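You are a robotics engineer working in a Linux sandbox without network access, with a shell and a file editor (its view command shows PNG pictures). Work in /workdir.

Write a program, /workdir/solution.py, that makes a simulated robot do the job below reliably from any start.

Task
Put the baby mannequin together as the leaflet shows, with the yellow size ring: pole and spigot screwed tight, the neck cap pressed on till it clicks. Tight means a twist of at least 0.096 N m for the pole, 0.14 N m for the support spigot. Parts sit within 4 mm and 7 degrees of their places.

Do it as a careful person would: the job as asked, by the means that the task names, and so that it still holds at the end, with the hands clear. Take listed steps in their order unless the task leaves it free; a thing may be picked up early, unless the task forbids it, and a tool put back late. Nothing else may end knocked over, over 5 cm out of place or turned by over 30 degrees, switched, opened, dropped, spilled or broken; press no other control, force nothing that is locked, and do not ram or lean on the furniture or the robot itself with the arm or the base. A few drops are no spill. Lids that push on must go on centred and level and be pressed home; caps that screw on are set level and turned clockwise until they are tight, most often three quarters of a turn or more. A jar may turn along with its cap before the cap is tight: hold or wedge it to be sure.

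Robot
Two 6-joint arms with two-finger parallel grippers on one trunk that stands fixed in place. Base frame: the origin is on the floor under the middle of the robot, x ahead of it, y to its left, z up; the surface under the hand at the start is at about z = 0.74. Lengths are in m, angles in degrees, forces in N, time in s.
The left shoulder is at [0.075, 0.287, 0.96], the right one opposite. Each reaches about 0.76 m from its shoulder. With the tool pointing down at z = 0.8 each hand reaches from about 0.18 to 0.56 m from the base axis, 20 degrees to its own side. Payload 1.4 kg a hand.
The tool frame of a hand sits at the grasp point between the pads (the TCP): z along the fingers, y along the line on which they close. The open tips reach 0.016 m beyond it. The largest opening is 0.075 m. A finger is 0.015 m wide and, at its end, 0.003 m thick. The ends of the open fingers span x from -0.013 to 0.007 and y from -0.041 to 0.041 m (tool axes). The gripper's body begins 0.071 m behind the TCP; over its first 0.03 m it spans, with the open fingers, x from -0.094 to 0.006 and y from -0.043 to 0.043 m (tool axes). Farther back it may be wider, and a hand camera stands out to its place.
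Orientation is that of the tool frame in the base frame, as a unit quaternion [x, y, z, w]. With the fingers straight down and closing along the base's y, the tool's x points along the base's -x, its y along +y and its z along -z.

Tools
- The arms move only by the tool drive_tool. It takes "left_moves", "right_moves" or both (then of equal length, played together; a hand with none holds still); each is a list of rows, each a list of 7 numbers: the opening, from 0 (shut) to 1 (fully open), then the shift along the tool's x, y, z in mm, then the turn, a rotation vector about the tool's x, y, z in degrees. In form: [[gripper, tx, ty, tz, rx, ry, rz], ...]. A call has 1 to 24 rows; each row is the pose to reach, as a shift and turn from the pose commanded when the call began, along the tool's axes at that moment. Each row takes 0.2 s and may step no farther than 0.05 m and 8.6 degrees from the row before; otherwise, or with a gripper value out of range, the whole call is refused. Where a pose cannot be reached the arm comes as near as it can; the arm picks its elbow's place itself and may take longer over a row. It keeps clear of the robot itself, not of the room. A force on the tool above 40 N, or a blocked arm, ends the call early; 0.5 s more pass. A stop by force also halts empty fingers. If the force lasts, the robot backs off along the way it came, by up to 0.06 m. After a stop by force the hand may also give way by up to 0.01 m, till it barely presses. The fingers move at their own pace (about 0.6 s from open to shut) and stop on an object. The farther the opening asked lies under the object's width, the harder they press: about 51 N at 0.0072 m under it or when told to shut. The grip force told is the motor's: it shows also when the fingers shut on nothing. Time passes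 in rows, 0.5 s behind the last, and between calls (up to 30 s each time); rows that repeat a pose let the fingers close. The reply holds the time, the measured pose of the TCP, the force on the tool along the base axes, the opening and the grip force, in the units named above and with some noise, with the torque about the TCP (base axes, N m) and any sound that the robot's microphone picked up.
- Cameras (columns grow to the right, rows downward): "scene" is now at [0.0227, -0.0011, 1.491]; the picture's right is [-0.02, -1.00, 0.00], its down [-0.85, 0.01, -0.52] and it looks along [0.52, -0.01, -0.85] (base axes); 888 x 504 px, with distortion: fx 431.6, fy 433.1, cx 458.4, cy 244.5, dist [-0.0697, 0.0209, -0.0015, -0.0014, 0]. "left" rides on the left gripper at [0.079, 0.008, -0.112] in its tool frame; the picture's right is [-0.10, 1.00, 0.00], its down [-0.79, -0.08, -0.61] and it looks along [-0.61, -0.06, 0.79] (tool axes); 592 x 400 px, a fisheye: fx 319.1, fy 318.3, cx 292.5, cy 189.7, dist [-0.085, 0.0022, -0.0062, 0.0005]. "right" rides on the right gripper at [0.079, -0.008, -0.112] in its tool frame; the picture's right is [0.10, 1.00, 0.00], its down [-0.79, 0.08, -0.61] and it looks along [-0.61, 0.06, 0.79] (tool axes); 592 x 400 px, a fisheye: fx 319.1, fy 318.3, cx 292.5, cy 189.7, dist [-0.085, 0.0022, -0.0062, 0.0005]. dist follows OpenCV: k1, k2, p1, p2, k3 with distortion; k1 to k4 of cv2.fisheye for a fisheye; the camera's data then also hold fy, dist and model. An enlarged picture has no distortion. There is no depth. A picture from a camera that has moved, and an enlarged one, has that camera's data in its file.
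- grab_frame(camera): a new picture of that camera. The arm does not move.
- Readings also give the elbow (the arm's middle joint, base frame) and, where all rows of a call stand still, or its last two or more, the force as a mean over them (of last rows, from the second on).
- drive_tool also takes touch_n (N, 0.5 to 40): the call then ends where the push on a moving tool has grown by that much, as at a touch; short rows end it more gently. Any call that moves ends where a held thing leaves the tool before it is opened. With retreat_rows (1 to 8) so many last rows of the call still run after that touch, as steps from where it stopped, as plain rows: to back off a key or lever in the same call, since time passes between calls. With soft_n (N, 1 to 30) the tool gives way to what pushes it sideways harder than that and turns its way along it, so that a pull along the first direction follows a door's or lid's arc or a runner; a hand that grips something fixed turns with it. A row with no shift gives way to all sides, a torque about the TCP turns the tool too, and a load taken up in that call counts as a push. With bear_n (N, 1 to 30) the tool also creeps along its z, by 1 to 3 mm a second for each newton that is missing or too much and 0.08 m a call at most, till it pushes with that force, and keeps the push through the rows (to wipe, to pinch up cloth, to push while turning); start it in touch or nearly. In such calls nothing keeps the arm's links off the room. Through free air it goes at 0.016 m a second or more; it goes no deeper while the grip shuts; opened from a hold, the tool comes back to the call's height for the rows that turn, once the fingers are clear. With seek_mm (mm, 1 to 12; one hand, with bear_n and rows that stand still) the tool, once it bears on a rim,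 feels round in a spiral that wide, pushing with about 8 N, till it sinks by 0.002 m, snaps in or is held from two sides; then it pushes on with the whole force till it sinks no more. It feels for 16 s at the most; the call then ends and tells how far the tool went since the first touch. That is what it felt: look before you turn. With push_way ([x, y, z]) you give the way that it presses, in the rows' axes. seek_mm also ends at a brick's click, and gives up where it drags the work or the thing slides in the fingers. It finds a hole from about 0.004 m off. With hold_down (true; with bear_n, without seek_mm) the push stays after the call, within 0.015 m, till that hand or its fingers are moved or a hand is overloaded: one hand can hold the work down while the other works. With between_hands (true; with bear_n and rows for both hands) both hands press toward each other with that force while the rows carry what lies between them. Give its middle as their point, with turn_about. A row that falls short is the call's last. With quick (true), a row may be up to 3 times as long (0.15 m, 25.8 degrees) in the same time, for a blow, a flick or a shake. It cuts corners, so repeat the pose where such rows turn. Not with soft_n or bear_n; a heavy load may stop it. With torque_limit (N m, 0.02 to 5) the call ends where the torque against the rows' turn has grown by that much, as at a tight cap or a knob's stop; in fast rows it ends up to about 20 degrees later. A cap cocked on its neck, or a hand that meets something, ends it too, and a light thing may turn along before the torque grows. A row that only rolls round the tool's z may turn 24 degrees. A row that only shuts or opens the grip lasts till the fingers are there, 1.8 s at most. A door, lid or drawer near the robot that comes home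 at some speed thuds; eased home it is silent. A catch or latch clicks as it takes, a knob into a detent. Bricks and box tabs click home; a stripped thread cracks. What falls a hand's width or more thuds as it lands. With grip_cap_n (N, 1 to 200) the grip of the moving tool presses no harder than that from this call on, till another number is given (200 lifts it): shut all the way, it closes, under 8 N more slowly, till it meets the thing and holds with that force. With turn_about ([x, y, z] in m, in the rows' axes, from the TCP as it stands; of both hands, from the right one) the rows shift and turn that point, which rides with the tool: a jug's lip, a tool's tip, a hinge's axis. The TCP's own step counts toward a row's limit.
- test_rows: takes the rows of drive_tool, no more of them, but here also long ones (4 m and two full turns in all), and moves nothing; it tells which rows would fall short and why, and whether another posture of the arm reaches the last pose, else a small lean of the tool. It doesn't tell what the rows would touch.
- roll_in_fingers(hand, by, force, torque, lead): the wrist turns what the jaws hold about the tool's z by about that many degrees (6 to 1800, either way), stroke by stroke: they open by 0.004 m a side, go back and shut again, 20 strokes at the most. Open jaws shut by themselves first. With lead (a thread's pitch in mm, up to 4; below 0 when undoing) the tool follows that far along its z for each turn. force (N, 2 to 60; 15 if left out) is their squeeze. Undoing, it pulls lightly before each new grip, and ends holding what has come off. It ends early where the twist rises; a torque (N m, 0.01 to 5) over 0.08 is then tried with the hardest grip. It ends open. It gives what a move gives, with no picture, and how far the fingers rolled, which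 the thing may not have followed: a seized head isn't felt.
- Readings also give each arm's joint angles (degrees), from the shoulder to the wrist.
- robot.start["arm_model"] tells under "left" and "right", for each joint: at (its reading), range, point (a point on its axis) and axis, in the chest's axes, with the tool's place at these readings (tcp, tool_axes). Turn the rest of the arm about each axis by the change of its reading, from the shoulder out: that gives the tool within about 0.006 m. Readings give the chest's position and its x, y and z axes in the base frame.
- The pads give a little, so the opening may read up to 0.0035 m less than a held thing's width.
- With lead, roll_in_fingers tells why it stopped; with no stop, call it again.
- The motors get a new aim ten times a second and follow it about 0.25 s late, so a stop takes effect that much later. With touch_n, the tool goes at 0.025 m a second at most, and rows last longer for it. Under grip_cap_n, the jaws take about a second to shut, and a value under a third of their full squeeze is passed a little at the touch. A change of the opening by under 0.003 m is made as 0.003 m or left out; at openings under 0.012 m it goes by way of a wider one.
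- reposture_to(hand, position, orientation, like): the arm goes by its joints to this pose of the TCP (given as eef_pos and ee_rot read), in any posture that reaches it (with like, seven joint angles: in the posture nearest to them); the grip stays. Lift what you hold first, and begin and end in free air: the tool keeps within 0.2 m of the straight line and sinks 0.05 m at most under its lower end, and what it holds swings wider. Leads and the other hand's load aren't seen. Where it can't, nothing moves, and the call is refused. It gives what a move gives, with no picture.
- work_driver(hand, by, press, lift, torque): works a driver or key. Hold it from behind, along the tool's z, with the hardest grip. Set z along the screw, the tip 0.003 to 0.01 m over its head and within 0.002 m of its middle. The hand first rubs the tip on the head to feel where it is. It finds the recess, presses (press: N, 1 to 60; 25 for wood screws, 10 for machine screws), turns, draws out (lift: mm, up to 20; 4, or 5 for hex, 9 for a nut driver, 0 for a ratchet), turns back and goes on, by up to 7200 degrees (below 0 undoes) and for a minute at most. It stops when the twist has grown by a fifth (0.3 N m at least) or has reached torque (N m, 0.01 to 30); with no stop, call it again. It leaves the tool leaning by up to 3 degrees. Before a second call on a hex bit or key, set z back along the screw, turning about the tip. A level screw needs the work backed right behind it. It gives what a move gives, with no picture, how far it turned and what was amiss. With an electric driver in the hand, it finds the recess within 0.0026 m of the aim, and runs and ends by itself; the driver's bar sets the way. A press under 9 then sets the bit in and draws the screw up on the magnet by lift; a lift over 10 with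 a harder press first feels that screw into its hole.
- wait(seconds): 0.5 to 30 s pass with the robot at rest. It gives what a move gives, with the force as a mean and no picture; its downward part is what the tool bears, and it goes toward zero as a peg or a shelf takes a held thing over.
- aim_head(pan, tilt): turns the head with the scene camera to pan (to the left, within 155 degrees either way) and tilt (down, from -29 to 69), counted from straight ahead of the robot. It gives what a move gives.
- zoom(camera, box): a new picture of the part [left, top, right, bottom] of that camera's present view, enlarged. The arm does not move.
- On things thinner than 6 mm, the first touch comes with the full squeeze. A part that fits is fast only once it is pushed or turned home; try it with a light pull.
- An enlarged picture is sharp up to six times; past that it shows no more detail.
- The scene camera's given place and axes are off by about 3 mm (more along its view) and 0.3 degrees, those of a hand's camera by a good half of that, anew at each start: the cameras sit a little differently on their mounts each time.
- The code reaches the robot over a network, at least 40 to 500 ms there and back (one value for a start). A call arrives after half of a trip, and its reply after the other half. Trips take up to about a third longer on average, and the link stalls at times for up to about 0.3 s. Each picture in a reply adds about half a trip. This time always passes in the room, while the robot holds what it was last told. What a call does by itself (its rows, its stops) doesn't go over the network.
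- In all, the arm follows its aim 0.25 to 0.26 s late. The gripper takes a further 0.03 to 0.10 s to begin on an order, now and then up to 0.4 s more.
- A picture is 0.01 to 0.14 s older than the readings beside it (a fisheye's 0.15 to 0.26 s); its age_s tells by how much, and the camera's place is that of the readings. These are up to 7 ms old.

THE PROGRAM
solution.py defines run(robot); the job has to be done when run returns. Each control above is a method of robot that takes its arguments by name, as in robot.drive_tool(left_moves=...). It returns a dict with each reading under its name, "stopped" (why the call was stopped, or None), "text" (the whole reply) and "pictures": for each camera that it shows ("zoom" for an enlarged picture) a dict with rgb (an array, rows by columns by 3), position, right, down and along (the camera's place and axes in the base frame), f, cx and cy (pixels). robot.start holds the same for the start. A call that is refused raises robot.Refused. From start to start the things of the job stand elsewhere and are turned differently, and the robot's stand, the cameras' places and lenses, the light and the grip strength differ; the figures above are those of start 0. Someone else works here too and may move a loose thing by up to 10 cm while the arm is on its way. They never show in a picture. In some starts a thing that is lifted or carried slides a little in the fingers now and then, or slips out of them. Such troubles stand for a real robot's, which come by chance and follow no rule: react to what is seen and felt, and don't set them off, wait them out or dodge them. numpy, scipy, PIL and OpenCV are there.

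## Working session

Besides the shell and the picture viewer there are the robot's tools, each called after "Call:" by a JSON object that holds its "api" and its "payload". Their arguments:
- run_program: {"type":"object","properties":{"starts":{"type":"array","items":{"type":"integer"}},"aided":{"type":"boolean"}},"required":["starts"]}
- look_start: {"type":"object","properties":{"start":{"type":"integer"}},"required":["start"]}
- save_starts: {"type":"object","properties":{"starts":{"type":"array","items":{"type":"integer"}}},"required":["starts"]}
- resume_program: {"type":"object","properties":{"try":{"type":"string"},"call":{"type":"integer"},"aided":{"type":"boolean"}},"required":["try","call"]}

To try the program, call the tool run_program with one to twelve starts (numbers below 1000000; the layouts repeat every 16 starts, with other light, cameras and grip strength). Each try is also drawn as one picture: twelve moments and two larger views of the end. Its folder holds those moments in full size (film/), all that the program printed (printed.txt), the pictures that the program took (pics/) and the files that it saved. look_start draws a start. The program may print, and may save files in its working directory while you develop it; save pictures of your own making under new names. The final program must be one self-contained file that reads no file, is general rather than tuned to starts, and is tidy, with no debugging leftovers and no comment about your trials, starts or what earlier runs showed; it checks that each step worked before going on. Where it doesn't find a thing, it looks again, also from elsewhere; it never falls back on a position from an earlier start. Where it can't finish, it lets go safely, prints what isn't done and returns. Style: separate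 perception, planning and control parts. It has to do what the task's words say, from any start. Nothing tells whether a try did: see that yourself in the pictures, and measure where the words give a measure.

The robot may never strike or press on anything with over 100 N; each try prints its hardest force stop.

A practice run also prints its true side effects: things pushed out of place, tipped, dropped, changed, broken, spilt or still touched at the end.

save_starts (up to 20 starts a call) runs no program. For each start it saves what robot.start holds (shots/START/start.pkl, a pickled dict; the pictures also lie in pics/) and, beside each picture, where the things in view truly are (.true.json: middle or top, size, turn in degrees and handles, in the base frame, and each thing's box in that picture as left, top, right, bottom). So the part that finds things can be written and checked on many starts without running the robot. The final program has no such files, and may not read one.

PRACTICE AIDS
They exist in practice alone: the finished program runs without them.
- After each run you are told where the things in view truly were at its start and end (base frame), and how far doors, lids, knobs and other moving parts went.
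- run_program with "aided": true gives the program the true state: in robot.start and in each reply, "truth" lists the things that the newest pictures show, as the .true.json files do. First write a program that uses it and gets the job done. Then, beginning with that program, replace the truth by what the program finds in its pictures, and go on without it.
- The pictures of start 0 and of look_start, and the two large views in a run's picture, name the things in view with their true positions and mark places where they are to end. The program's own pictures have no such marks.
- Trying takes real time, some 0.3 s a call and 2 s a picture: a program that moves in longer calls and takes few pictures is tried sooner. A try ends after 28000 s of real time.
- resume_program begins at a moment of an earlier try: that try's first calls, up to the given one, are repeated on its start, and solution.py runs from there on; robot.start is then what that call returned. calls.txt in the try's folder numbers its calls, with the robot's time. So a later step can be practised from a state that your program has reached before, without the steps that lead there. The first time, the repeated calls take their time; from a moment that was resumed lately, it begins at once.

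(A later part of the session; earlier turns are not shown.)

```bash
cd /workdir && cat src/00_head.py src/10_shapes.py src/15_parts.py
```

```text
"""Puts the baby mannequin together as its leaflet shows."""
import itertools

import cv2
import numpy as np
from scipy.sparse.csgraph import dijkstra
from scipy.spatial import cKDTree
from scipy.spatial.transform import Rotation

TABLE_Z = 0.74
MM = 0.001
DEG = np.pi / 180
EX, EY, UP = np.eye(3)
HANDS = ("left", "right")


class Trouble(Exception):
    """A step did not work out."""


# ======================================================================================
# Geometry
# ======================================================================================

def norm(v, axis=-1):
    return np.linalg.norm(v, axis=axis)


def unit(v):
    v = np.asarray(v, float)
    return v / np.maximum(norm(v), 1e-12)[..., None]


def rot(vector):
    return cv2.Rodrigues(np.asarray(vector, float))[0]


def rotvec(R):
    return Rotation.from_matrix(R).as_rotvec()


def pose(R=None, p=(0, 0, 0)):
    T = np.eye(4)
    if R is not None:
        T[:3, :3] = R
    T[:3, 3] = p
    return T


def shift(v):
    return pose(None, v)


def turn(vector, about=(0, 0, 0)):
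    R = rot(vector)
    return pose(R, about - R @ about)


def inv(T):
    return pose(T[:3, :3].T, -T[:3, :3].T @ T[:3, 3])


def apply(T, points):
    return np.asarray(points) @ T[:3, :3].T + T[:3, 3]


def twist(T):
    return np.r_[T[:3, 3], rotvec(T[:3, :3])]


def untwist(v):
    return pose(rot(v[3:]), v[:3])


def angle(a, b):
    return np.arctan2(norm(np.cross(a, b)), np.dot(a, b))


def swing(a, b):
    """The rotation vector of the shortest turn from direction a to direction b."""
    return unit(np.cross(a, b)) * angle(a, b)


def blend(A, B, t):
    R = A[:3, :3] @ rot(t * rotvec(A[:3, :3].T @ B[:3, :3]))
    return pose(R, (1 - t) * A[:3, 3] + t * B[:3, 3])


def heading(azimuth):
    return np.array([np.cos(azimuth), np.sin(azimuth), 0.0])


def wrap(a, period=2 * np.pi):
    return (a + period / 2) % period - period / 2


def yaw_of(T):
    return np.arctan2(T[1, 0], T[0, 0])


# ======================================================================================
# Shapes of the things (all measures in mm)
# ======================================================================================

TABLE, CREAM, WOOD, YELLOW, BLUE, BOARD, BLACK, STEEL, OTHER = range(9)


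def loft(material, sections, sides=32, power=2.0, at=np.eye(4)):
    """A solid through sections (radius, z) or (half length, half width, z), from below."""
    t = np.arange(sides) * 2 * np.pi / sides
    x, y = (np.sign(c) * np.abs(c) ** (2 / power) for c in (np.cos(t), np.sin(t)))
    rings = [np.c_[s[0] * x, s[-2] * y, np.full(sides, s[-1])] for s in sections]
    return material, apply(at, np.array(rings) * MM)


def rod(material, sections, **more):
    """A loft that is closed at both ends."""
    return loft(material, [(0, sections[0][-1]), *sections, (0, sections[-1][-1])], **more)


def block(material, sections, x=0.0, y=0.0, at=np.eye(4)):
    """A solid through rectangular sections (half length, half width, z) round (x, y)."""
    sections = [(0, 0, sections[0][2]), *sections, (0, 0, sections[-1][2])]
    corners = ((1, 1), (-1, 1), (-1, -1), (1, -1))
    rings = [[(x + i * a, y + j * b, z) for i, j in corners] for a, b, z in sections]
    return material, apply(at, np.array(rings) * MM)


def box(material, xs, ys, zs, at=np.eye(4)):
    a, b = (xs[1] - xs[0]) / 2, (ys[1] - ys[0]) / 2
    return block(material, [(a, b, z) for z in zs], np.mean(xs), np.mean(ys), at)


class Shape:
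    """A mesh of four-sided faces that knows its outline from any viewpoint."""

    def __init__(self, *solids):
        quads, materials, owners, edges, pairs = [], [], [], [], []
        for number, (material, rings) in enumerate(solids):
            low, high = rings[:-1], rings[1:]
            faces = np.stack([low, np.roll(low, -1, 1), np.roll(high, -1, 1), high], 2)
            faces = faces.reshape(-1, 4, 3)
            sides = {}
            for i, face in enumerate(np.round(faces * 1e6).astype(int).tolist(), len(owners)):
                for k in range(4):
                    a, b = tuple(face[k - 1]), tuple(face[k])
                    if a != b:
                        sides.setdefault((min(a, b), max(a, b)), []).append(i)
            edges += [ends for ends, both in sides.items() if len(both) == 2]
            pairs += [both for both in sides.values() if len(both) == 2]
            quads.append(faces)
            materials += [material] * len(faces)
            owners += [number] * len(faces)
        self.solids = [rings.reshape(-1, 3) for _, rings in solids]
        self.quads = q = np.concatenate(quads)
        self.material, self.owner = np.array(materials), np.array(owners)
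        self.edges, self.pairs = np.array(edges) * 1e-6, np.array(pairs)
        areas = np.cross(q[:, 2] - q[:, 0], q[:, 3] - q[:, 1]) / 2
        self.normals, self.areas, self.middles = unit(areas), norm(areas), q.mean(1)
        bend = (self.normals[self.pairs[:, 0]] * self.normals[self.pairs[:, 1]]).sum(1)
        self.sharp = bend < np.where(self.material[self.pairs[:, 0]] == CREAM, 0.45, 0.65)
        self.corners = np.unique(q.reshape(-1, 3).round(6), axis=0)
        self.centre = (self.corners.min(0) + self.corners.max(0)) / 2
        self.radius = norm(self.corners - self.centre).max()

    def cast(self, eye, rays):
        """Distance along each unit ray to the first face, and that face (-1: none)."""
        depth, face = np.full(len(rays), np.inf), np.full(len(rays), -1)
        along = rays @ (self.centre - eye)
        near = np.flatnonzero(norm(self.centre - eye) ** 2 - np.maximum(along, 0) ** 2
                              < self.radius ** 2)
        if len(near):
            height = ((self.middles - eye) * self.normals).sum(1)
            front = np.flatnonzero(height < 0)
            q = self.quads[front] - eye
            walls = np.cross(q, np.roll(q, -1, 1)).astype(np.float32)
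            d = rays[near].astype(np.float32)
            inside = d @ walls[:, 0].T <= 1e-10
            for k in (1, 2, 3):
                inside &= d @ walls[:, k].T <= 1e-10
            i, j = np.nonzero(inside)
            i, j = near[i], front[j]
            t = height[j] / np.minimum((rays[i] * self.normals[j]).sum(1), -1e-9)
            order = np.argsort(-t)
            depth[i[order]], face[i[order]] = t[order], j[order]
        return depth, face

    def outline(self, eye, step):
        """Points on the silhouette and the creases, their directions, and which are creases."""
        front = ((eye - self.middles) * self.normals).sum(1) > 0
        a, b = front[self.pairs].T
        chosen = np.flatnonzero((a != b) | (self.sharp & a))
        start, run = self.edges[chosen, 0], np.diff(self.edges[chosen], axis=1)[:, 0]
        lengths = norm(np.cross(run, unit(start - eye)))
        ends = np.cumsum(lengths)
        marks = np.arange(step / 2, ends[-1], step) if len(ends) else np.zeros(0)
        i = np.searchsorted(ends, marks)
        points = start[i] + run[i] * (1 - (ends[i] - marks) / lengths[i])[:, None]
        return points, unit(run[i]), (a & b)[chosen[i]]

    def surface(self, count):
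        """Points spread over the faces, and the face of each."""
        ends = np.cumsum(self.areas)
        faces = np.searchsorted(ends, (np.arange(count) + 0.5) * ends[-1] / count)
        s, t = ((np.arange(count)[:, None] * [0.7549, 0.5698]) % 1).T[:, :, None]
        q = self.quads[faces]
        t = np.where(norm(q[:, 0] - q[:, 1])[:, None] < 1e-9, np.sqrt(t), t)
        t = np.where(norm(q[:, 2] - q[:, 3])[:, None] < 1e-9, 1 - np.sqrt(t), t)
        low, high = q[:, 0] + s * (q[:, 1] - q[:, 0]), q[:, 3] + s * (q[:, 2] - q[:, 3])
        return low + t * (high - low), faces


def ring(material, sections, sides=32):
    return loft(material, sections + sections[:1], sides)


def torso(sections):
    return rod(CREAM, sections, sides=48, power=2.4)


def tenon(z):
    return block(WOOD, [(25, 14, z), (25, 14, z + 19.7), (22.1, 11.1, z + 24)])


def slots(x, top):
    """The two upright T-slots on opposite sides, their back faces at a distance x."""
    walls = []
    for at in (np.eye(4), turn(UP * np.pi)):
        walls += [box(STEEL, (x - 3, x), (-14, 14), (top - 35, top), at),
                  box(STEEL, (x, x + 7.9), (-14, 14), (top - 35, top - 31), at)]
        for side in (1, -1):
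            walls += [box(STEEL, (x, x + 7.9), sorted((side * 8.5, side * 14)), (top - 31, top), at),
                      box(STEEL, (x + 5, x + 7.9), sorted((side * 4.5, side * 8.5)), (top - 31, top), at)]
    return walls


# The sections of a mannequin arm: offset from the tab's face, half length, half width, height.
LIMB = np.array([(59.8, 15.5, 16.9, -106.5), (55.2, 18.9, 19.8, -89), (41.9, 22.3, 23.2, -39.4),
                 (31.4, 24.2, 25.2, -1), (29.1, 22.5, 23.9, 17.5), (25.1, 17.2, 20.1, 30.2),
                 (18.6, 9, 11.7, 38.7)])


def limb():
    material, rings = rod(CREAM, LIMB[:, 1:].tolist(), sides=24)
    rings[:, :, 0] += np.r_[LIMB[0, 0], LIMB[:, 0], LIMB[-1, 0]][:, None] * MM
    return material, rings


def stud(z, top):
    return rod(STEEL, [(3.4, z), (3.4, top - 2), (2.2, top)], sides=16)


SHAPES = {
    "foot": Shape(rod(BLACK, [(85, 0), (85, 8.1), (84.1, 9)], sides=64),
                  rod(STEEL, [(11.8, 9), (11.8, 20)]), stud(20, 33)),
    "cover": Shape(ring(STEEL, [(12.5, 0), (27, 0), (27, 9), (20, 9), (20, 12), (12.5, 12)], 40)),
    "pole": Shape(loft(STEEL, [(0, 14), (4.2, 14), (4.2, 0), (8.9, 0), (8.9, 55), (0, 55)]), stud(55, 66)),
    "yellow": Shape(ring(YELLOW, [(9.4, 0), (17, 0), (17, 18), (9.4, 18)])),
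    "blue": Shape(ring(BLUE, [(9.4, 0), (17, 0), (17, 18), (9.4, 18)])),
    "spigot": Shape(loft(BLACK, [(0, 12), (4.2, 12), (4.2, 0), (13.4, 0), (13.4, 20), (0, 20)]),
                    rod(STEEL, [(10, 20), (10, 49.8), (6.6, 54)])),
    "hip": Shape(torso([(77.7, 55.3, 62), (78.3, 58.1, 79.5), (75.3, 59.3, 110.3)]), tenon(110.3),
                 *[rod(CREAM, [(28.9, 32.8, 0), (31.4, 44.3, 62)], at=shift(EX * side * 47 * MM))
                   for side in (1, -1)]),
    "waist": Shape(torso([(75.1, 59, 0), (74.7, 60.1, 25), (73.4, 59.2, 50), (72.3, 57.3, 70.3)]),
                   tenon(70.3)),
    "chest": Shape(torso([(72.2, 57.2, 0), (73.3, 55.4, 29), (74.4, 50.3, 60), (74.1, 43.2, 82.4),
                          (69.4, 38.2, 95.4), (38.9, 28.1, 115.3)]),
                   rod(WOOD, [(14.9, 115.3), (14.9, 132.8), (12.1, 137)]), *slots(75.3, 85)),
    "arm": Shape(limb(), box(STEEL, (0, 3), (-7.4, 7.4), (0, 27))),
    "neck": Shape(rod(CREAM, [(27.1, 0), (26.8, 34)], sides=40),
                  rod(STEEL, [(5.9, 34), (5.9, 41.6), (4.5, 43)], sides=20)),
    "cap": Shape(rod(WOOD, [(27.5, 0), (27.5, 9.7)], sides=40),
                 rod(WOOD, [(10, 9.7), (10, 15), (11.5, 18), (12.2, 21), (11.5, 24.2), (10.3, 27)], sides=24)),
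    "board": Shape(box(BOARD, (-70, 70), (-30, 30), (0, 11.2)),
                   *[rod(BOARD, [(3.8, 11.2), (3.8, 23), (2.8, 24)], sides=16, at=shift(EX * side * 38 * MM))
                     for side in (1, -1)]),
    "holder": Shape(box(BLACK, (-60, 60), (-45, 45), (0, 6.3)),
                    box(BLACK, (-11.4, 11.4), (-13.2, 13.2), (6.3, 148.6)), *slots(16, 155)),
}

MASSES = {"foot": 0.8, "cover": 0.05, "pole": 0.05, "yellow": 0.01, "spigot": 0.05, "hip": 0.2, "waist": 0.15,
          "chest": 0.2, "arm": 0.05, "neck": 0.02, "cap": 0.02}

# The sections of a finger in the tool frame: z, from x, to x, thickness.
FINGER = np.array([(-54, -60, 12, 18.5), (-40, -42.3, 10.7, 14.4), (-20, -31, 8.7, 8), (0, -18.4, 6.5, 4.8),
                   (13, -7.6, 6.2, 3.2), (16, -4.4, 6.1, 2.3)])


def finger(side):
    """One finger with its gripping face at y = 0."""
    rings = [[(high, t, z), (low, t, z), (low, 0, z), (high, 0, z)] for z, low, high, t in FINGER]
    rings = np.array([[np.mean(rings[0], 0)] * 4, *rings, [np.mean(rings[-1], 0)] * 4]) * MM
    return Shape((BLACK, rings if side > 0 else (rings * [1, -1, 1])[:, ::-1]))
```

```bash
cd /workdir && cat src/20_fit.py src/40_kin.py
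```

```text
# ======================================================================================
# Perception: fitting shapes to the edges in pictures
# ======================================================================================

# Usual colour of each material as (warmth = log R/B, log brightness), the table's being zero.
TONES = np.array([(0, 0), (0.7, 0.25), (1.5, -0.1), (2.0, 0.3), (-0.6, -0.5), (1.15, 0.2),
                  (0.4, -0.8), (0.3, 0.0), (0.4, -0.3)])


class Frame:
    """A pose, given in a parent frame, that fits may correct."""

    def __init__(self, T, parent=None):
        self.T, self.parent = np.array(T, float), parent

    def chain(self):
        return [self] + (self.parent.chain() if self.parent else [])

    def world(self):
        return self.parent.world() @ self.T if self.parent else self.T.copy()

    def join(self, parent):
        """Stays where it is, but moves with this parent from now on."""
        self.T, self.parent = inv(parent.world()) @ self.world() if parent else self.world(), parent


class Body(Frame):
    def __init__(self, name, shape, T, parent=None):
        super().__init__(T, parent)
        self.name, self.shape = name, shape
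        self.spread = np.diag(np.repeat([2 * MM, 2 * DEG], 3) ** 2)

    def middle(self):
        return apply(self.world(), self.shape.centre)


class View(Frame):
    """One picture with its lens; the frame is the camera's (x right, y down, z ahead)."""

    def __init__(self, picture, T=None, parent=None):
        super().__init__(self.told(picture) if T is None else T, parent)
        self.f = np.array([picture["f"], picture.get("fy", picture["f"])])
        self.c = np.array([picture["cx"], picture["cy"]])
        self.model, self.dist = picture.get("model"), picture.get("dist")
        self.size = np.array(picture["rgb"].shape[1::-1])
        logs = np.log(picture["rgb"].astype(np.float32) + 10)
        r, g, b = cv2.split(cv2.GaussianBlur(logs, (0, 0), 0.6))
        self.tones = cv2.merge([r - b, (r + g + b) / 3, g - (r + b) / 2])
        self.screens = []

    @staticmethod
    def told(picture):
        axes = np.c_[picture["right"], picture["down"], picture["along"]]
        return pose(Rotation.from_matrix(axes).as_matrix(), picture["position"])

    def eye(self):
        return self.world()[:3, 3]

    def _distort(self, x, y, z):
        k = self.dist
        if self.model == "fisheye":
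            r = np.maximum(np.hypot(x, y), 1e-9)
            t = np.minimum(np.arctan2(r, z), 1.35)
            s = t * (1 + t * t * (k[0] + t * t * (k[1] + t * t * (k[2] + t * t * k[3])))) / r
            return np.stack([x * s, y * s], -1)
        z = np.maximum(z, 1e-4)
        a, b = x / z, y / z
        if self.model == "radial":
            r2 = np.minimum(a * a + b * b, 4)
            g = 1 + k[0] * r2 + k[1] * r2 * r2
            a, b = (a * g + 2 * k[2] * a * b + k[3] * (r2 + 2 * a * a),
                    b * g + k[2] * (r2 + 2 * b * b) + 2 * k[3] * a * b)
        return np.stack([a, b], -1)

    def project(self, points):
        local = apply(inv(self.world()), points)
        return self._distort(*np.moveaxis(local, -1, 0)) * self.f + self.c

    def rays(self, pixels):
        goal = (np.asarray(pixels, float) - self.c) / self.f

        def direction(p):
            if self.model != "fisheye":
                return unit(np.concatenate([p, np.ones_like(p[..., :1])], -1))
            t = norm(p)[..., None]
            return np.concatenate([unit(p) * np.sin(t), np.cos(t)], -1)

        guess = goal.copy()
        for _ in range(8 if self.model else 0):
            guess += goal - self._distort(*np.moveaxis(direction(guess), -1, 0))
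        return direction(guess) @ self.world()[:3, :3].T

    def on_level(self, pixels, z):
        rays, eye = self.rays(pixels), self.eye()
        return eye + rays * ((z - eye[2]) / np.minimum(rays[..., 2], -1e-3))[..., None]

    def shows(self, pixels, margin=0):
        inside = ((pixels >= margin) & (pixels <= self.size - 1 - margin)).all(-1)
        return inside & (norm(pixels - self.c) < 290) if self.model == "fisheye" else inside

    def sample(self, pixels):
        return cv2.remap(self.tones, pixels.astype(np.float32), None, cv2.INTER_LINEAR,
                         borderMode=cv2.BORDER_REPLICATE)


def first_hit(eye, rays, bodies):
    """Depth, material and the body's number (-1: none) for rays from one eye."""
    depth = np.full(len(rays), np.inf)
    material = np.where(rays[:, 2] < -0.1, TABLE, OTHER)
    owner = np.full(len(rays), -1)
    for number, body in enumerate(bodies):
        back = inv(body.world())
        t, face = body.shape.cast(apply(back, eye), rays @ back[:3, :3].T)
        nearer = t < depth
        depth[nearer], owner[nearer] = t[nearer], number
        material[nearer] = body.shape.material[face[nearer]]
    return depth, material, owner


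class Edges:
    """A body's outline in one view, and how much each spot across it looks like that edge."""

    def __init__(self, view, body, scenery, reach, count):
        self.view, self.body = view, body
        T, eye = body.world(), view.eye()
        self.scale = view.f[0] / max(norm(body.middle() - eye), 0.05)
        step = max(4 / self.scale, 9 * body.shape.radius / count)
        local, run, crease = body.shape.outline(apply(inv(T), eye), step)
        points = apply(T, local)
        pixels = view.project(points)
        along = unit(view.project(points + run @ T[:3, :3].T * 1e-4) - pixels)
        across = along[:, ::-1] * [1, -1]
        keep = view.shows(pixels, 3)
        local, points, pixels, along, across, crease = (
            a[keep] for a in (local, points, pixels, along, across, crease))
        self.count = 0
        if not len(local):
            return
        rays = view.rays(np.r_[pixels - 1.5 * across, pixels + 1.5 * across])
        bodies = [body] + [b for b in scenery + view.screens if b is not body]
        depth, material, owner = (a.reshape(2, -1) for a in first_hit(eye, rays, bodies))
        own_depth = norm(points - eye)
        slack = 0.6 * MM + 4 / self.scale
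        keep = (depth.max(0) > own_depth - slack) & (owner == 0).any(0)
        keep &= ~((owner > 0) & (depth < own_depth - slack - 2 * MM)).any(0)
        self.local, self.pixels, self.across = local[keep], pixels[keep], across[keep]
        self.material, self.crease = material[:, keep], crease[keep]
        self.count = len(self.local)
        if self.count:
            self._measure(along[keep], float(np.clip(reach * self.scale, 3, 90)))

    def _measure(self, along, reach):
        self.pitch = max(0.5, reach / 24)
        n, w = int(np.ceil(reach / self.pitch)), 3
        marks = np.arange(-n - w, n + w + 1) * self.pitch
        line = self.pixels[:, None] + self.across[:, None] * marks[:, None]
        spread = max(1.0, self.pitch)
        profile = sum(self.view.sample(line + along[:, None] * k * spread) for k in (-2, -1, 0, 1, 2))
        length = 2 * n + 1
        jump = sum(weight * (profile[:, w + k:w + k + length] - profile[:, w - k:w - k + length])
                   for k, weight in ((1, 0.45), (2, 0.35), (3, 0.2))) / 5
        before, after = self.material
        expected = TONES[after] - TONES[before]
        vague = np.isin(self.material, (STEEL, OTHER)).any(0)
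        warm = np.where(vague, np.abs(expected[:, 0]) > 0.8, np.abs(expected[:, 0]) > 0.25)
        light = ~vague & (np.abs(expected[:, 1]) > 0.6)
        size = np.hypot(jump[..., 0], jump[..., 1])
        agreement = (jump[..., :2] * unit(np.sign(expected) * np.c_[warm, 0.7 * light])[:, None]).sum(2)
        strength = np.where((warm | light)[:, None], np.minimum(size, 2 * agreement), size).clip(0)
        full = np.where(warm | light, 0.22, 0.1)[:, None]
        left, mid, right = strength[:, :-2], strength[:, 1:-1], strength[:, 2:]
        peak = (mid >= left) & (mid > right) & self.view.shows(line[:, w + 1:-w - 1], 2)
        between = 0.5 * (left - right) / np.minimum(left - 2 * mid + right, -1e-6)
        score = np.where(peak, mid ** 3 / (mid ** 3 + full ** 3) * (1 + 0.5 * np.minimum(mid, 1)), 0)
        best = np.argsort(-score, axis=1)[:, :5]
        self.score = np.take_along_axis(score, best, 1)
        self.offset = np.take_along_axis(marks[w + 1:-w - 1] + between.clip(-1, 1) * self.pitch, best, 1)
        self.trust = np.where((self.material == STEEL).any(0) & ~warm, 0.5, 1.0)

    def pull(self, sigma):
        """World points, their gradients, and how far and how surely the edges pull them."""
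        points = apply(self.body.world(), self.local)
        pixels = self.view.project(points + np.r_[np.zeros((1, 3)), np.eye(3) * 1e-5][:, None])
        place = ((pixels - self.pixels) * self.across).sum(2)
        gap = self.offset - place[0][:, None]
        likely = self.score * np.exp(-0.5 * (gap / sigma) ** 2)
        total = likely.sum(1) + 1e-12
        self.found = total / (total + 0.15)
        self.gap = (likely * gap).sum(1) / total
        return points, (place[1:] - place[0]).T / 1e-5, self.gap, self.found * self.trust


class Prior:
    """Lets a fit move a frame: spreads along and about its own axes, or a full covariance."""

    def __init__(self, frame, spread, T=None):
        spread = np.asarray(spread, float)
        self.frame, self.T = frame, frame.T.copy() if T is None else T
        self.information = np.diag(spread ** -2.0) if spread.ndim == 1 else np.linalg.inv(spread)

    def miss(self):
        return twist(inv(self.T) @ self.frame.T)


class Fit:
    """Moves the frames that have priors till the bodies' outlines lie on the views' edges."""

    def __init__(self, views, bodies, priors, scenery=(), reach=8 * MM, count=150, finest=0.8):
        self.priors = priors
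        scenery = list(bodies) + [b for b in scenery if b not in bodies]
        while True:
            self.edges = [Edges(v, b, scenery, reach, count) for v in views for b in bodies]
            self.edges = [e for e in self.edges if e.count]
            for share in (0.5, 0.5, 0.35, 0.35, 0.25, 0.25, 0.18):
                self._step(share * reach, finest)
            if reach * 0.18 * max([e.scale for e in self.edges] + [0]) < finest:
                break
            reach *= 0.36

    def _step(self, width, finest):
        n = 6 * len(self.priors)
        H, g = np.zeros((n, n)), np.zeros(n)
        for e in self.edges:
            sigma = max(width * e.scale, finest)
            points, gradient, gap, weight = e.pull(sigma)
            J = np.zeros((len(points), n))
            for i, prior in enumerate(self.priors):
                sign = (prior.frame in e.body.chain()) - (prior.frame in e.view.chain())
                if sign:
                    W = prior.frame.world()
                    local = gradient @ W[:3, :3]
                    J[:, 6 * i:6 * i + 6] = sign * np.c_[local, np.cross(apply(inv(W), points), local)]
            weight = weight / (sigma ** 2 + (0.25 * MM * e.scale) ** 2)
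            H += (J.T * weight) @ J
            g += J.T @ (weight * gap)
        self.evidence = H.copy()
        for i, prior in enumerate(self.priors):
            span = slice(6 * i, 6 * i + 6)
            H[span, span] += prior.information
            g[span] -= prior.information @ prior.miss()
        self.covariance = np.linalg.inv(H)
        for prior, move in zip(self.priors, (self.covariance @ g).reshape(-1, 6)):
            prior.frame.T = prior.frame.T @ untwist(move)

    def spread_of(self, frame):
        i = 6 * [prior.frame for prior in self.priors].index(frame)
        return self.covariance[i:i + 6, i:i + 6]

    def support(self, body=None, view=None):
        """The share of the visible outline that was found, and how many points that is."""
        chosen = [e for e in self.edges if body in (None, e.body) and view in (None, e.view)]
        found = sum((e.found * e.trust).sum() for e in chosen)
        return found / max(sum(e.trust.sum() for e in chosen), 1), found


# ======================================================================================
# Planning: the arm's linkage
# ======================================================================================

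def rotations(axis, angles):
    """Rotation matrices about one axis, for an array of angles."""
    K = np.cross(np.eye(3), axis)
    angles = np.asarray(angles)[..., None, None]
    return np.eye(3) + np.sin(angles) * K + (1 - np.cos(angles)) * (K @ K)


def poses(R, p):
    T = np.zeros(np.broadcast_shapes(R.shape[:-2], np.shape(p)[:-1]) + (4, 4))
    T[..., :3, :3], T[..., :3, 3], T[..., 3, 3] = R, p, 1
    return T


def leaning(azimuth, tilt):
    """The tool's axes when it points down, tipped by tilt toward azimuth, its camera behind."""
    return rotations(UP, azimuth) @ rotations(EY, -np.asarray(tilt)) @ np.diag([-1.0, 1, -1])


class Linkage:
    """The six joints of one arm, about its shoulder. Works on single postures and on arrays."""
    POINTS = np.array([(0, 0, 0), (20, 0, 0), (20, 0, 264), (-40, 0, 509), (-40, 0, 583), (-40, 0, 583)]) * MM
    TCP = np.array([44, 0, 166.3]) * MM

    def __init__(self, side, ranges):
        self.side = side
        self.low, self.high = np.radians(np.delete(np.array(ranges), 2, 0)).T
        self.axes = np.array([-side * UP, EY, EY, EY, -side * EX, EY])
        self.rest = np.array([[1.0, 0, 0], [0, 0, -side], [0, side, 0]])
        self.tool = pose(self.rest, self.POINTS[5] + self.rest @ self.TCP)

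    def frames(self, q):
        """How each of the six links has moved from its place at all angles zero."""
        q, T, links = np.asarray(q), np.eye(4), []
        for i, (point, axis) in enumerate(zip(self.POINTS, self.axes)):
            R = rotations(axis, q[..., i])
            T = T @ poses(R, point - R @ point)
            links.append(T)
        return links

    def forward(self, q):
        return self.frames(q)[5] @ self.tool

    def jacobian(self, q):
        links = self.frames(q)
        tcp = (links[5] @ self.tool)[:3, 3]
        axes = np.array([T[:3, :3] @ axis for T, axis in zip(links, self.axes)])
        points = np.array([apply(T, point) for T, point in zip(links, self.POINTS)])
        return np.r_[np.cross(axes, tcp - points).T, axes.T]

    def inverse(self, T):
        """The posture with the elbow up; not a number where the pose is out of reach."""
        R = T[..., :3, :3]
        wrist = T[..., :3, 3] - R @ self.TCP
        azimuth = np.arctan2(wrist[..., 1], wrist[..., 0])
        M = rotations(UP, -azimuth) @ R @ self.rest.T
        s = -self.side
        pitch = np.arctan2(M[..., 0, 1] * s, M[..., 2, 1] * s) % (2 * np.pi)
        roll = np.arctan2(M[..., 1, 0] * s, -M[..., 1, 2] * s)
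        (_, shoulder, elbow, knuckle, centre, _) = self.POINTS
        upper, fore, last = norm(elbow - shoulder), norm(knuckle - elbow), norm(centre - knuckle)
        x = np.hypot(wrist[..., 0], wrist[..., 1]) - shoulder[0] - last * np.sin(pitch)
        z = wrist[..., 2] - last * np.cos(pitch)
        c = (x * x + z * z - upper ** 2 - fore ** 2) / (2 * upper * fore)
        bend = np.arccos(np.where(np.abs(c) <= 1, c, np.nan))
        lift = np.arctan2(x, z) - np.arctan2(fore * np.sin(bend), upper + fore * c)
        bend = bend + angle(knuckle - elbow, UP)
        return np.stack([s * azimuth, lift, bend, pitch - lift - bend,
                         np.arccos(np.clip(M[..., 1, 1], -1, 1)), roll], -1)

    def margin(self, q):
        """How far a posture is from the joints' ends and from the stretched arm."""
        ends = np.minimum(q - self.low, self.high - q).min(-1)
        return np.nan_to_num(np.minimum(ends, (q[..., 2] - 24 * DEG) / 2), nan=-1.0)

    def weight(self, q):
        """Roughly the torque that gravity puts on each joint."""
        links = self.frames(q)
        masses = [(1, (20, 0, 130), 1.4), (2, (-20, 0, 390), 1.0), (3, (-40, 0, 565), 0.8),
                  (5, (-40, -81 * self.side, 583), 0.6)]
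        torques = np.zeros(6)
        for link, centre, mass in masses:
            centre = apply(links[link], np.array(centre) * MM)
            for j in range(link + 1):
                lever = centre - apply(links[j], self.POINTS[j])
                torques[j] += np.cross(lever, -9.81 * mass * UP) @ links[j][:3, :3] @ self.axes[j]
        return torques
```

```bash
cd /workdir && cat src/45_hand.py src/47_cell.py src/50_room.py
```

```text
# ======================================================================================
# Perception: where a hand truly is
# ======================================================================================

def balls(*rows):
    return np.array(rows, float).reshape(-1, 4) * MM


def chain_of_balls(a, b, radius, count):
    return balls(*[(*p, radius) for p in np.linspace(a, b, count)])


# Balls (x, y, z, radius) that cover the links, the gripper's body and one finger.
LINK_BALLS = {1: chain_of_balls((20, 0, 100), (20, 0, 264), 48, 4),
              2: chain_of_balls((-40, 0, 290), (-40, 0, 509), 42, 7),
              3: balls((-40, 0, 545, 38), (-40, 0, 583, 38), (-70, 0, 583, 38), (-100, 0, 583, 38))}
PALM_BALLS = np.r_[balls(*[(x, y, -88, 19) for x in (-77, -44, -11) for y in (-27, 0, 27)]),
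                   balls((-44, 0, -115, 36), (-44, 0, -145, 36), (79, 0, -112, 24)),
                   chain_of_balls((0, 0, -130), (55, 0, -125), 14, 4)]
FINGER_BALLS = np.concatenate([chain_of_balls((low + r, r, z), (6.5 - r, r, z), r, count)
                               for z, low, r, count in ((14, -5, 1.8, 3), (9, -9.5, 2, 4), (3, -14, 2.3, 4),
                                                        (-4, -19, 2.7, 4), (-12, -25, 3.4, 4),
                                                        (-22, -32, 4.5, 4), (-33, -40, 6, 4),
                                                        (-46, -56, 8.5, 4), (-62, -94, 12, 5))])
FINGERS = {side: finger(side) for side in (1, -1)}
PALM = Shape(box(BLACK, (-94, 12), (-62, 62), (-100, -55)),
             rod(BLACK, [(38, -200), (38, -100)], sides=12, at=shift(EX * -44 * MM)))
CAMERA = Shape(box(BLACK, (62, 96), (-24, 24), (-130, -94)), box(BLACK, (-10, 62), (-14, 14), (-142, -114)))
LINKS = {1: Shape(rod(OTHER, [(50, 0), (50, 310)], sides=10, at=shift(EX * 20 * MM))),
         2: Shape(rod(OTHER, [(46, 250), (46, 550)], sides=10, at=shift(EX * -40 * MM))),
         3: Shape(box(OTHER, (-130, 0), (-40, 40), (509, 622)))}
OPEN = 0.075


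class Hand:
    """An arm's readings, and a running estimate of how the true arm differs from them.

    The differences are: an offset of each joint, a shift and turn of the shoulder, the joints'
    give under weight, their backlash, a shift of the tool, and a rest that fades with travel.
    """
    OFFSET, SHOULDER, GIVE, LASH, TOOL, REST = (slice(6 * i, 6 * i + 6) for i in range(6))
    USUAL = np.r_[0, 0.008, -0.005, 0.045, 0, 0, 0.011, 0, -0.003, 0, -0.018, 0,
                  0, 0.001, 0.001, 0.011, 0.011, 0, -0.0023, -0.0015, 0, -0.0013, -0.002, -0.0015,
                  np.zeros(12)]
    SPREAD = np.r_[0.015, 0.018, 0.02, 0.035, 0.035, 0.04, 0.008, 0.005, 0.005, 0.005, 0.008, 0.004,
                   1e-6, 0.001, 0.002, 0.008, 0.008, 1e-6, [0.001] * 6,
                   [0.0007] * 3, [0.003] * 3, [0.001] * 3, [0.003] * 3]

    def __init__(self, name, start):
        self.name, self.side = name, 1 if name == "left" else -1
        self.linkage = Linkage(self.side, start["arm_model"][name]["range"])
        self.shoulder = shift(np.round(start["chest position"], 3) + (0.06, 0.3 * self.side, 0))
        self.errors, self.covariance = self.USUAL.copy(), np.diag(self.SPREAD ** 2)
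        self.q, self.lash, self.load = None, np.zeros(6), None
        self.tool = Frame(np.eye(4))
        self.fingers = [Body("finger", FINGERS[side], np.eye(4), self.tool) for side in (1, -1)]
        self.palm = Body("palm", PALM, np.eye(4), self.tool)
        self.camera = Body("camera", CAMERA, np.eye(4), self.tool)
        self.links = {i: Body("link", shape, np.eye(4)) for i, shape in LINKS.items()}
        self.read(start)
        self.mount = inv(self.told(self.q)) @ View.told(start["pictures"][name])

    def told(self, q):
        """The tool's pose as the motors give it."""
        return self.shoulder @ self.linkage.forward(q)

    def read(self, reply):
        """Takes in a reply, merging its joint angles and its tool pose."""
        q = np.radians(np.delete(reply[self.name + "_joint angles"], 2))
        T, J = self.told(q), self.linkage.jacobian(q)
        R = Rotation.from_quat(reply[self.name + "_ee_rot"]).as_matrix()
        miss = np.r_[reply[self.name + "_eef_pos"] - T[:3, 3], rotvec(R @ T[:3, :3].T)]
        weights = np.repeat([0.12 * MM, 0.06 * DEG], 3) ** -2.0
        q += np.linalg.solve((J.T * weights) @ J + np.eye(6) / (0.06 * DEG) ** 2, J.T @ (weights * miss))
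        if self.q is not None:
            step = q - self.q
            self.lash = np.clip(self.lash + step / (0.15 * DEG), -1, 1)
            fade = np.ones(len(self.errors))
            fade[self.REST] = np.exp(-max(np.abs(step).max() - 0.1 * DEG, 0) / 0.5)
            self.errors *= fade
            self.covariance = self.covariance * np.outer(fade, fade) + np.diag((1 - fade ** 2) * self.SPREAD ** 2)
        self.q, self.width = q, reply[self.name + "_width"]
        self.squeeze = reply[self.name + "_finger_force"]
        self.force = np.array(reply.get(self.name + "_mean force", reply[self.name + "_force"]))
        self._place()

    def _place(self):
        self.tool.T = self.true(self.q)
        for body, side in zip(self.fingers, (1, -1)):
            body.T = shift(EY * side * self.width / 2)
        frames = self.linkage.frames(self.q + self.bias(self.q))
        for i, body in self.links.items():
            body.T = self.base() @ frames[i]

    def bodies(self):
        return [*self.fingers, self.palm, self.camera, *self.links.values()]

    def base(self):
        return self.shoulder @ untwist(self.errors[self.SHOULDER])

    def bias(self, q):
        """The true joint angles less the read ones."""
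        e = self.errors
        return e[self.OFFSET] + e[self.GIVE] * self.torque(q) + e[self.LASH] * self.lash

    def torque(self, q):
        return self.linkage.weight(q) + self.load_torque(q)

    def load_torque(self, q):
        """What the weight of the thing held puts on the joints."""
        if self.load is None:
            return np.zeros(6)
        lever = self.linkage.forward(q)[:3, :3] @ apply(self.load.T, self.load.shape.centre)
        weight = -9.81 * MASSES[self.load.name] * UP
        return self.linkage.jacobian(q).T @ np.r_[weight, np.cross(lever, weight)]

    def jacobian(self, point):
        """How a point of the tool shifts, and how the tool turns, with each joint."""
        J = np.kron(np.eye(2), self.base()[:3, :3]) @ self.linkage.jacobian(self.q + self.bias(self.q))
        J[:3] += np.cross(J[3:].T, self.tool.T[:3, :3] @ np.asarray(point, float)).T
        return J

    def true(self, q):
        e = self.errors
        return self.base() @ self.linkage.forward(q + self.bias(q)) @ untwist(e[self.TOOL] + e[self.REST])

    def rough(self, T):
        """The true joint angles for true tool poses."""
        return self.linkage.inverse(inv(self.base()) @ T)

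    def solve(self, T):
        """The readings at which the tool truly has this pose."""
        e = self.errors
        actual = self.rough(T @ inv(untwist(e[self.TOOL] + e[self.REST])))
        if np.isnan(actual).any():
            raise Trouble("a pose is out of reach")
        return actual - self.bias(actual - self.bias(actual))

    def margin(self, actual):
        return self.linkage.margin(actual - self.errors[self.OFFSET])

    def _sensitivity(self):
        """How the tool's pose, along its own axes, depends on the differences."""
        actual, base = self.q + self.bias(self.q), np.eye(6)
        T = self.linkage.forward(actual)
        J = self.linkage.jacobian(actual)
        base[:3, 3:] = np.cross(np.eye(3), T[:3, 3]).T
        into_tool = np.kron(np.eye(2), T[:3, :3].T)
        return np.c_[into_tool @ np.c_[J, base, J * self.torque(self.q), J * self.lash], np.eye(6), np.eye(6)]

    def prior(self):
        G = self._sensitivity()
        return Prior(self.tool, G @ self.covariance @ G.T + np.diag(np.repeat([0.2 * MM, 0.04 * DEG], 3) ** 2))

    def learn(self, prior, spread):
        """Takes in the pose, and its covariance, that a fit has given the tool."""
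        gain = self.covariance @ self._sensitivity().T @ prior.information
        self.errors = self.errors + gain @ prior.miss()
        self.covariance = self.covariance - gain @ (np.linalg.inv(prior.information) - spread) @ gain.T
        self._place()

    def doubt(self):
        """How far off the estimate of the grasp point may be."""
        G = self._sensitivity()[:3]
        return np.sqrt(np.trace(G @ self.covariance @ G.T))

    def tool_balls(self, opening):
        side = FINGER_BALLS + (0, opening / 2, 0, 0)
        return np.r_[PALM_BALLS, side, side * (1, -1, 1, 1)]

    def balls(self, actual, on_tool):
        """The centres of the balls that cover the arm at true joint angles, and their radii."""
        frames = self.linkage.frames(actual)
        sets = [(frames[i], b) for i, b in LINK_BALLS.items()] + [(frames[5] @ self.linkage.tool, on_tool)]
        centres = [b[:, :3] @ np.swapaxes(T[..., :3, :3], -1, -2) + T[..., None, :3, 3] for T, b in sets]
        return apply(self.base(), np.concatenate(centres, -2)), np.concatenate([b[:, 3] for _, b in sets])

# ======================================================================================
# Perception: keeping track of the hands and the things
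# ======================================================================================

class Cell:
    """The robot, its cameras, and what is known about the things before it."""

    def __init__(self, robot):
        self.robot = robot
        self.hands = [Hand(name, robot.start) for name in HANDS]
        self.things = []
        self.head = None
        self.lenses = {name: View(picture) for name, picture in robot.start["pictures"].items()}

    def call(self, control, **arguments):
        reply = getattr(self.robot, control)(**arguments)
        for hand in self.hands:
            hand.read(reply)
        return reply

    def named(self, name):
        return [body for body in self.things if body.name == name]

    def other(self, hand):
        return self.hands[1 - self.hands.index(hand)]

    def view(self, hand=None, point=None, span=None):
        """A picture by a hand's camera or the head's; enlarged if a point and its span are given."""
        camera = hand.name if hand else "scene"
        lens = self.lenses[camera]
        lens.T, lens.parent = (hand.mount, hand.tool) if hand else (np.eye(4), self.head)
        if point is None:
            picture = self.robot.grab_frame(camera=camera)["pictures"][camera]
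        else:
            half = np.clip(span / 2 * lens.f[0] / norm(point - lens.eye()), 42, 150)
            half = half * (np.ones(2) if hand else lens.size / lens.size[1])
            middle = np.clip(lens.project(point), half, lens.size - half)
            frame = np.r_[middle - half, middle + half].astype(int).tolist()
            picture = self.robot.zoom(camera=camera, box=frame)["pictures"]["zoom"]
        view = View(picture, lens.T, lens.parent)
        view.screens = [body for h in self.hands for body in h.bodies()
                        if not (h is hand and (body is h.camera or body.name == "link"))]
        return view

    def observe(self, views, loose=(), hands=(), reach=5 * MM, marks=None, count=150):
        """Fits the loose things and the hands to the views; the marks stay where they are."""
        marks = [b for b in (self.things if marks is None else marks) if b not in loose]
        by_hand = [hand.prior() for hand in hands]
        priors = by_hand + [Prior(body, body.spread) for body in loose]
        fit = Fit(views, list(loose) + marks, priors, self.things, reach, count)
        for hand, prior in zip(hands, by_hand):
            hand.learn(prior, fit.spread_of(hand.tool))
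        for body in loose:
            body.spread = fit.spread_of(body) + np.diag(np.repeat([0.3 * MM, 0.3 * DEG], 3) ** 2)
        return fit

    def locate(self, hand):
        """Finds where a hand truly is from its camera's view of the things."""
        view = self.view(hand)
        marks = [b for b in self.things if b is not hand.load]
        reach = float(np.clip(2.5 * hand.doubt(), 4 * MM, 40 * MM))
        prior = hand.prior()
        fit = Fit([view], marks, [prior], self.things, reach, 60)
        fit = Fit([view], marks, [prior], self.things, 3 * MM, 100)
        share, amount = fit.support()
        if share < 0.55 or amount < 60:
            hand.tool.T = prior.T
            return False
        hand.learn(prior, fit.spread_of(hand.tool))
        return True

    def find_mount(self, hand):
        """Finds how the camera sits on the hand from its view of the fingers."""
        view = self.view(hand)
        view.screens = [hand.palm]
        fit = Fit([view], hand.fingers, [Prior(view, np.repeat([1.7 * MM, 0.17 * DEG], 3))], (), 6 * MM, 200)
        if fit.support()[0] > 0.55:
            hand.mount = view.T
        return fit.support()[0] > 0.55

# ======================================================================================
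# Planning: clearance and paths
# ======================================================================================

_CLOUDS = {}


def cloud(shape, spacing=2.5 * MM):
    if (shape, spacing) not in _CLOUDS:
        _CLOUDS[shape, spacing] = shape.surface(int(shape.areas.sum() / spacing ** 2))[0]
    return _CLOUDS[shape, spacing]


def cover_balls(shape, T):
    """Balls that cover a shape's surface, in the frame where it has the pose T."""
    spacing = np.sqrt(shape.areas.sum() / 160)
    points = apply(T, cloud(shape, spacing))
    return np.c_[points, np.full(len(points), 0.3 * spacing)]


class Room:
    """What one arm has to keep clear of: the table, the things, the other arm and the stand."""
    FAR = 0.04
    BACK_X = 0.82
    STAND = np.array([0.16, 0.92])

    def __init__(self, hand, bodies, other=None):
        self.hand, self.other = hand, other
        points = [apply(b.world(), cloud(b.shape)) for b in bodies] + [np.zeros((1, 3))]
        self.tree = cKDTree(np.concatenate(points), balanced_tree=False)

    def gaps(self, actual, on_tool):
        """For each posture, the least gap to the table, and that to anything else."""
        centres, radii = self.hand.balls(actual, on_tool)
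        x, y, z = np.moveaxis(centres, -1, 0)
        gaps = np.full(x.shape, self.FAR)
        for chosen in (radii < 0.015, radii >= 0.015):
            reach = self.FAR + radii[chosen].max()
            gaps[..., chosen] = self.tree.query(centres[..., chosen, :], distance_upper_bound=reach)[0]
        gaps = np.minimum(gaps, np.minimum(self.BACK_X - x, np.maximum(x - self.STAND[0], z - self.STAND[1])))
        gaps = (np.minimum(gaps, np.hypot(x, y) - 0.12) - radii).min(-1)
        if self.other is not None:
            big = radii > 0.008
            distance = norm(centres[..., big, None, :] - self.other[:, :3]) - radii[big, None] - self.other[:, 3]
            gaps = np.minimum(gaps, distance.min((-1, -2)))
        return (z - radii).min(-1) - TABLE_Z, np.minimum(gaps, self.FAR)

    def gap(self, actual, on_tool):
        return np.minimum(*self.gaps(actual, on_tool))

    def route(self, start, goal, on_tool, upright=None, wanted=0.02):
        """True postures from start to goal that keep the wanted gap; upright is a tool axis."""
        hand, random = self.hand, np.random.default_rng(0)
        A, B = hand.base() @ hand.linkage.forward(np.array([start, goal]))
        ends = self.gap(np.array([start, goal]), on_tool) - 1.5 * MM

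        def passable(a, b, wanted):
            way = np.linspace(a, b, int(self._length(a, b) / 0.012) + 2)
            need = np.minimum(wanted, np.minimum(ends[0] + 0.15 * self._length(way, start),
                                                 ends[1] + 0.15 * self._length(way, goal)))
            if upright is not None:
                rise = (hand.linkage.forward(way)[:, 2, :3] @ upright)
                if rise.min() < min(rise[0], rise[-1], np.cos(12 * DEG)) - 0.01:
                    return False
            return all((self.gap(way[k::3], on_tool) >= need[k::3]).all() for k in range(min(3, len(way))))

        if passable(start, goal, wanted):
            return [goal]
        nodes = np.array([start, goal])
        for count, share in ((400, 1.0), (1200, 0.7), (2500, 0.45)):
            nodes = np.r_[nodes, self._stations(A, B, count, upright is None, random, on_tool, share * wanted)]
            lengths = self._length(nodes[:, None], nodes) + 0.04
            checked = set()
            for _ in range(250):
                before = dijkstra(lengths, indices=0, return_predecessors=True)[1]
                if before[1] < 0:
                    break
                path = [1]
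                while path[-1]:
                    path.append(before[path[-1]])
                for a, b in zip(path, path[1:]):
                    if (a, b) not in checked and not passable(nodes[a], nodes[b], share * wanted):
                        lengths[a, b] = lengths[b, a] = np.inf
                        break
                    checked.add((a, b))
                else:
                    return list(nodes[path[-2::-1]])
        raise Trouble("found no free way for the arm")

    @staticmethod
    def _length(a, b):
        return norm((a - b) * (0.5, 0.5, 0.45, 0.25, 0.2, 0.15))

    def _stations(self, A, B, count, may_tip, random, on_tool, wanted):
        """Free postures scattered about the way between two poses."""
        t = random.uniform(-0.3, 1.3, count).clip(0, 1)
        near = random.choice([0.25, 0.6, 1.0], count)[:, None]
        R = A[:3, :3] @ Rotation.from_rotvec(t[:, None] * rotvec(A[:3, :3].T @ B[:3, :3])).as_matrix()
        turns = random.normal(0, 0.4, (count, 3)) * near * (may_tip, may_tip, 1)
        p = A[:3, 3] + t[:, None] * (B - A)[:3, 3]
        p += near * random.uniform((-0.2, -0.15, -0.08), (0.08, 0.15, 0.3), (count, 3))
        actual = self.hand.rough(poses(Rotation.from_rotvec(turns).as_matrix() @ R, p))
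        actual = actual[self.hand.margin(actual) > 3 * DEG][:count // 4]
        return actual[self.gap(actual, on_tool) > wanted] if len(actual) else actual
```

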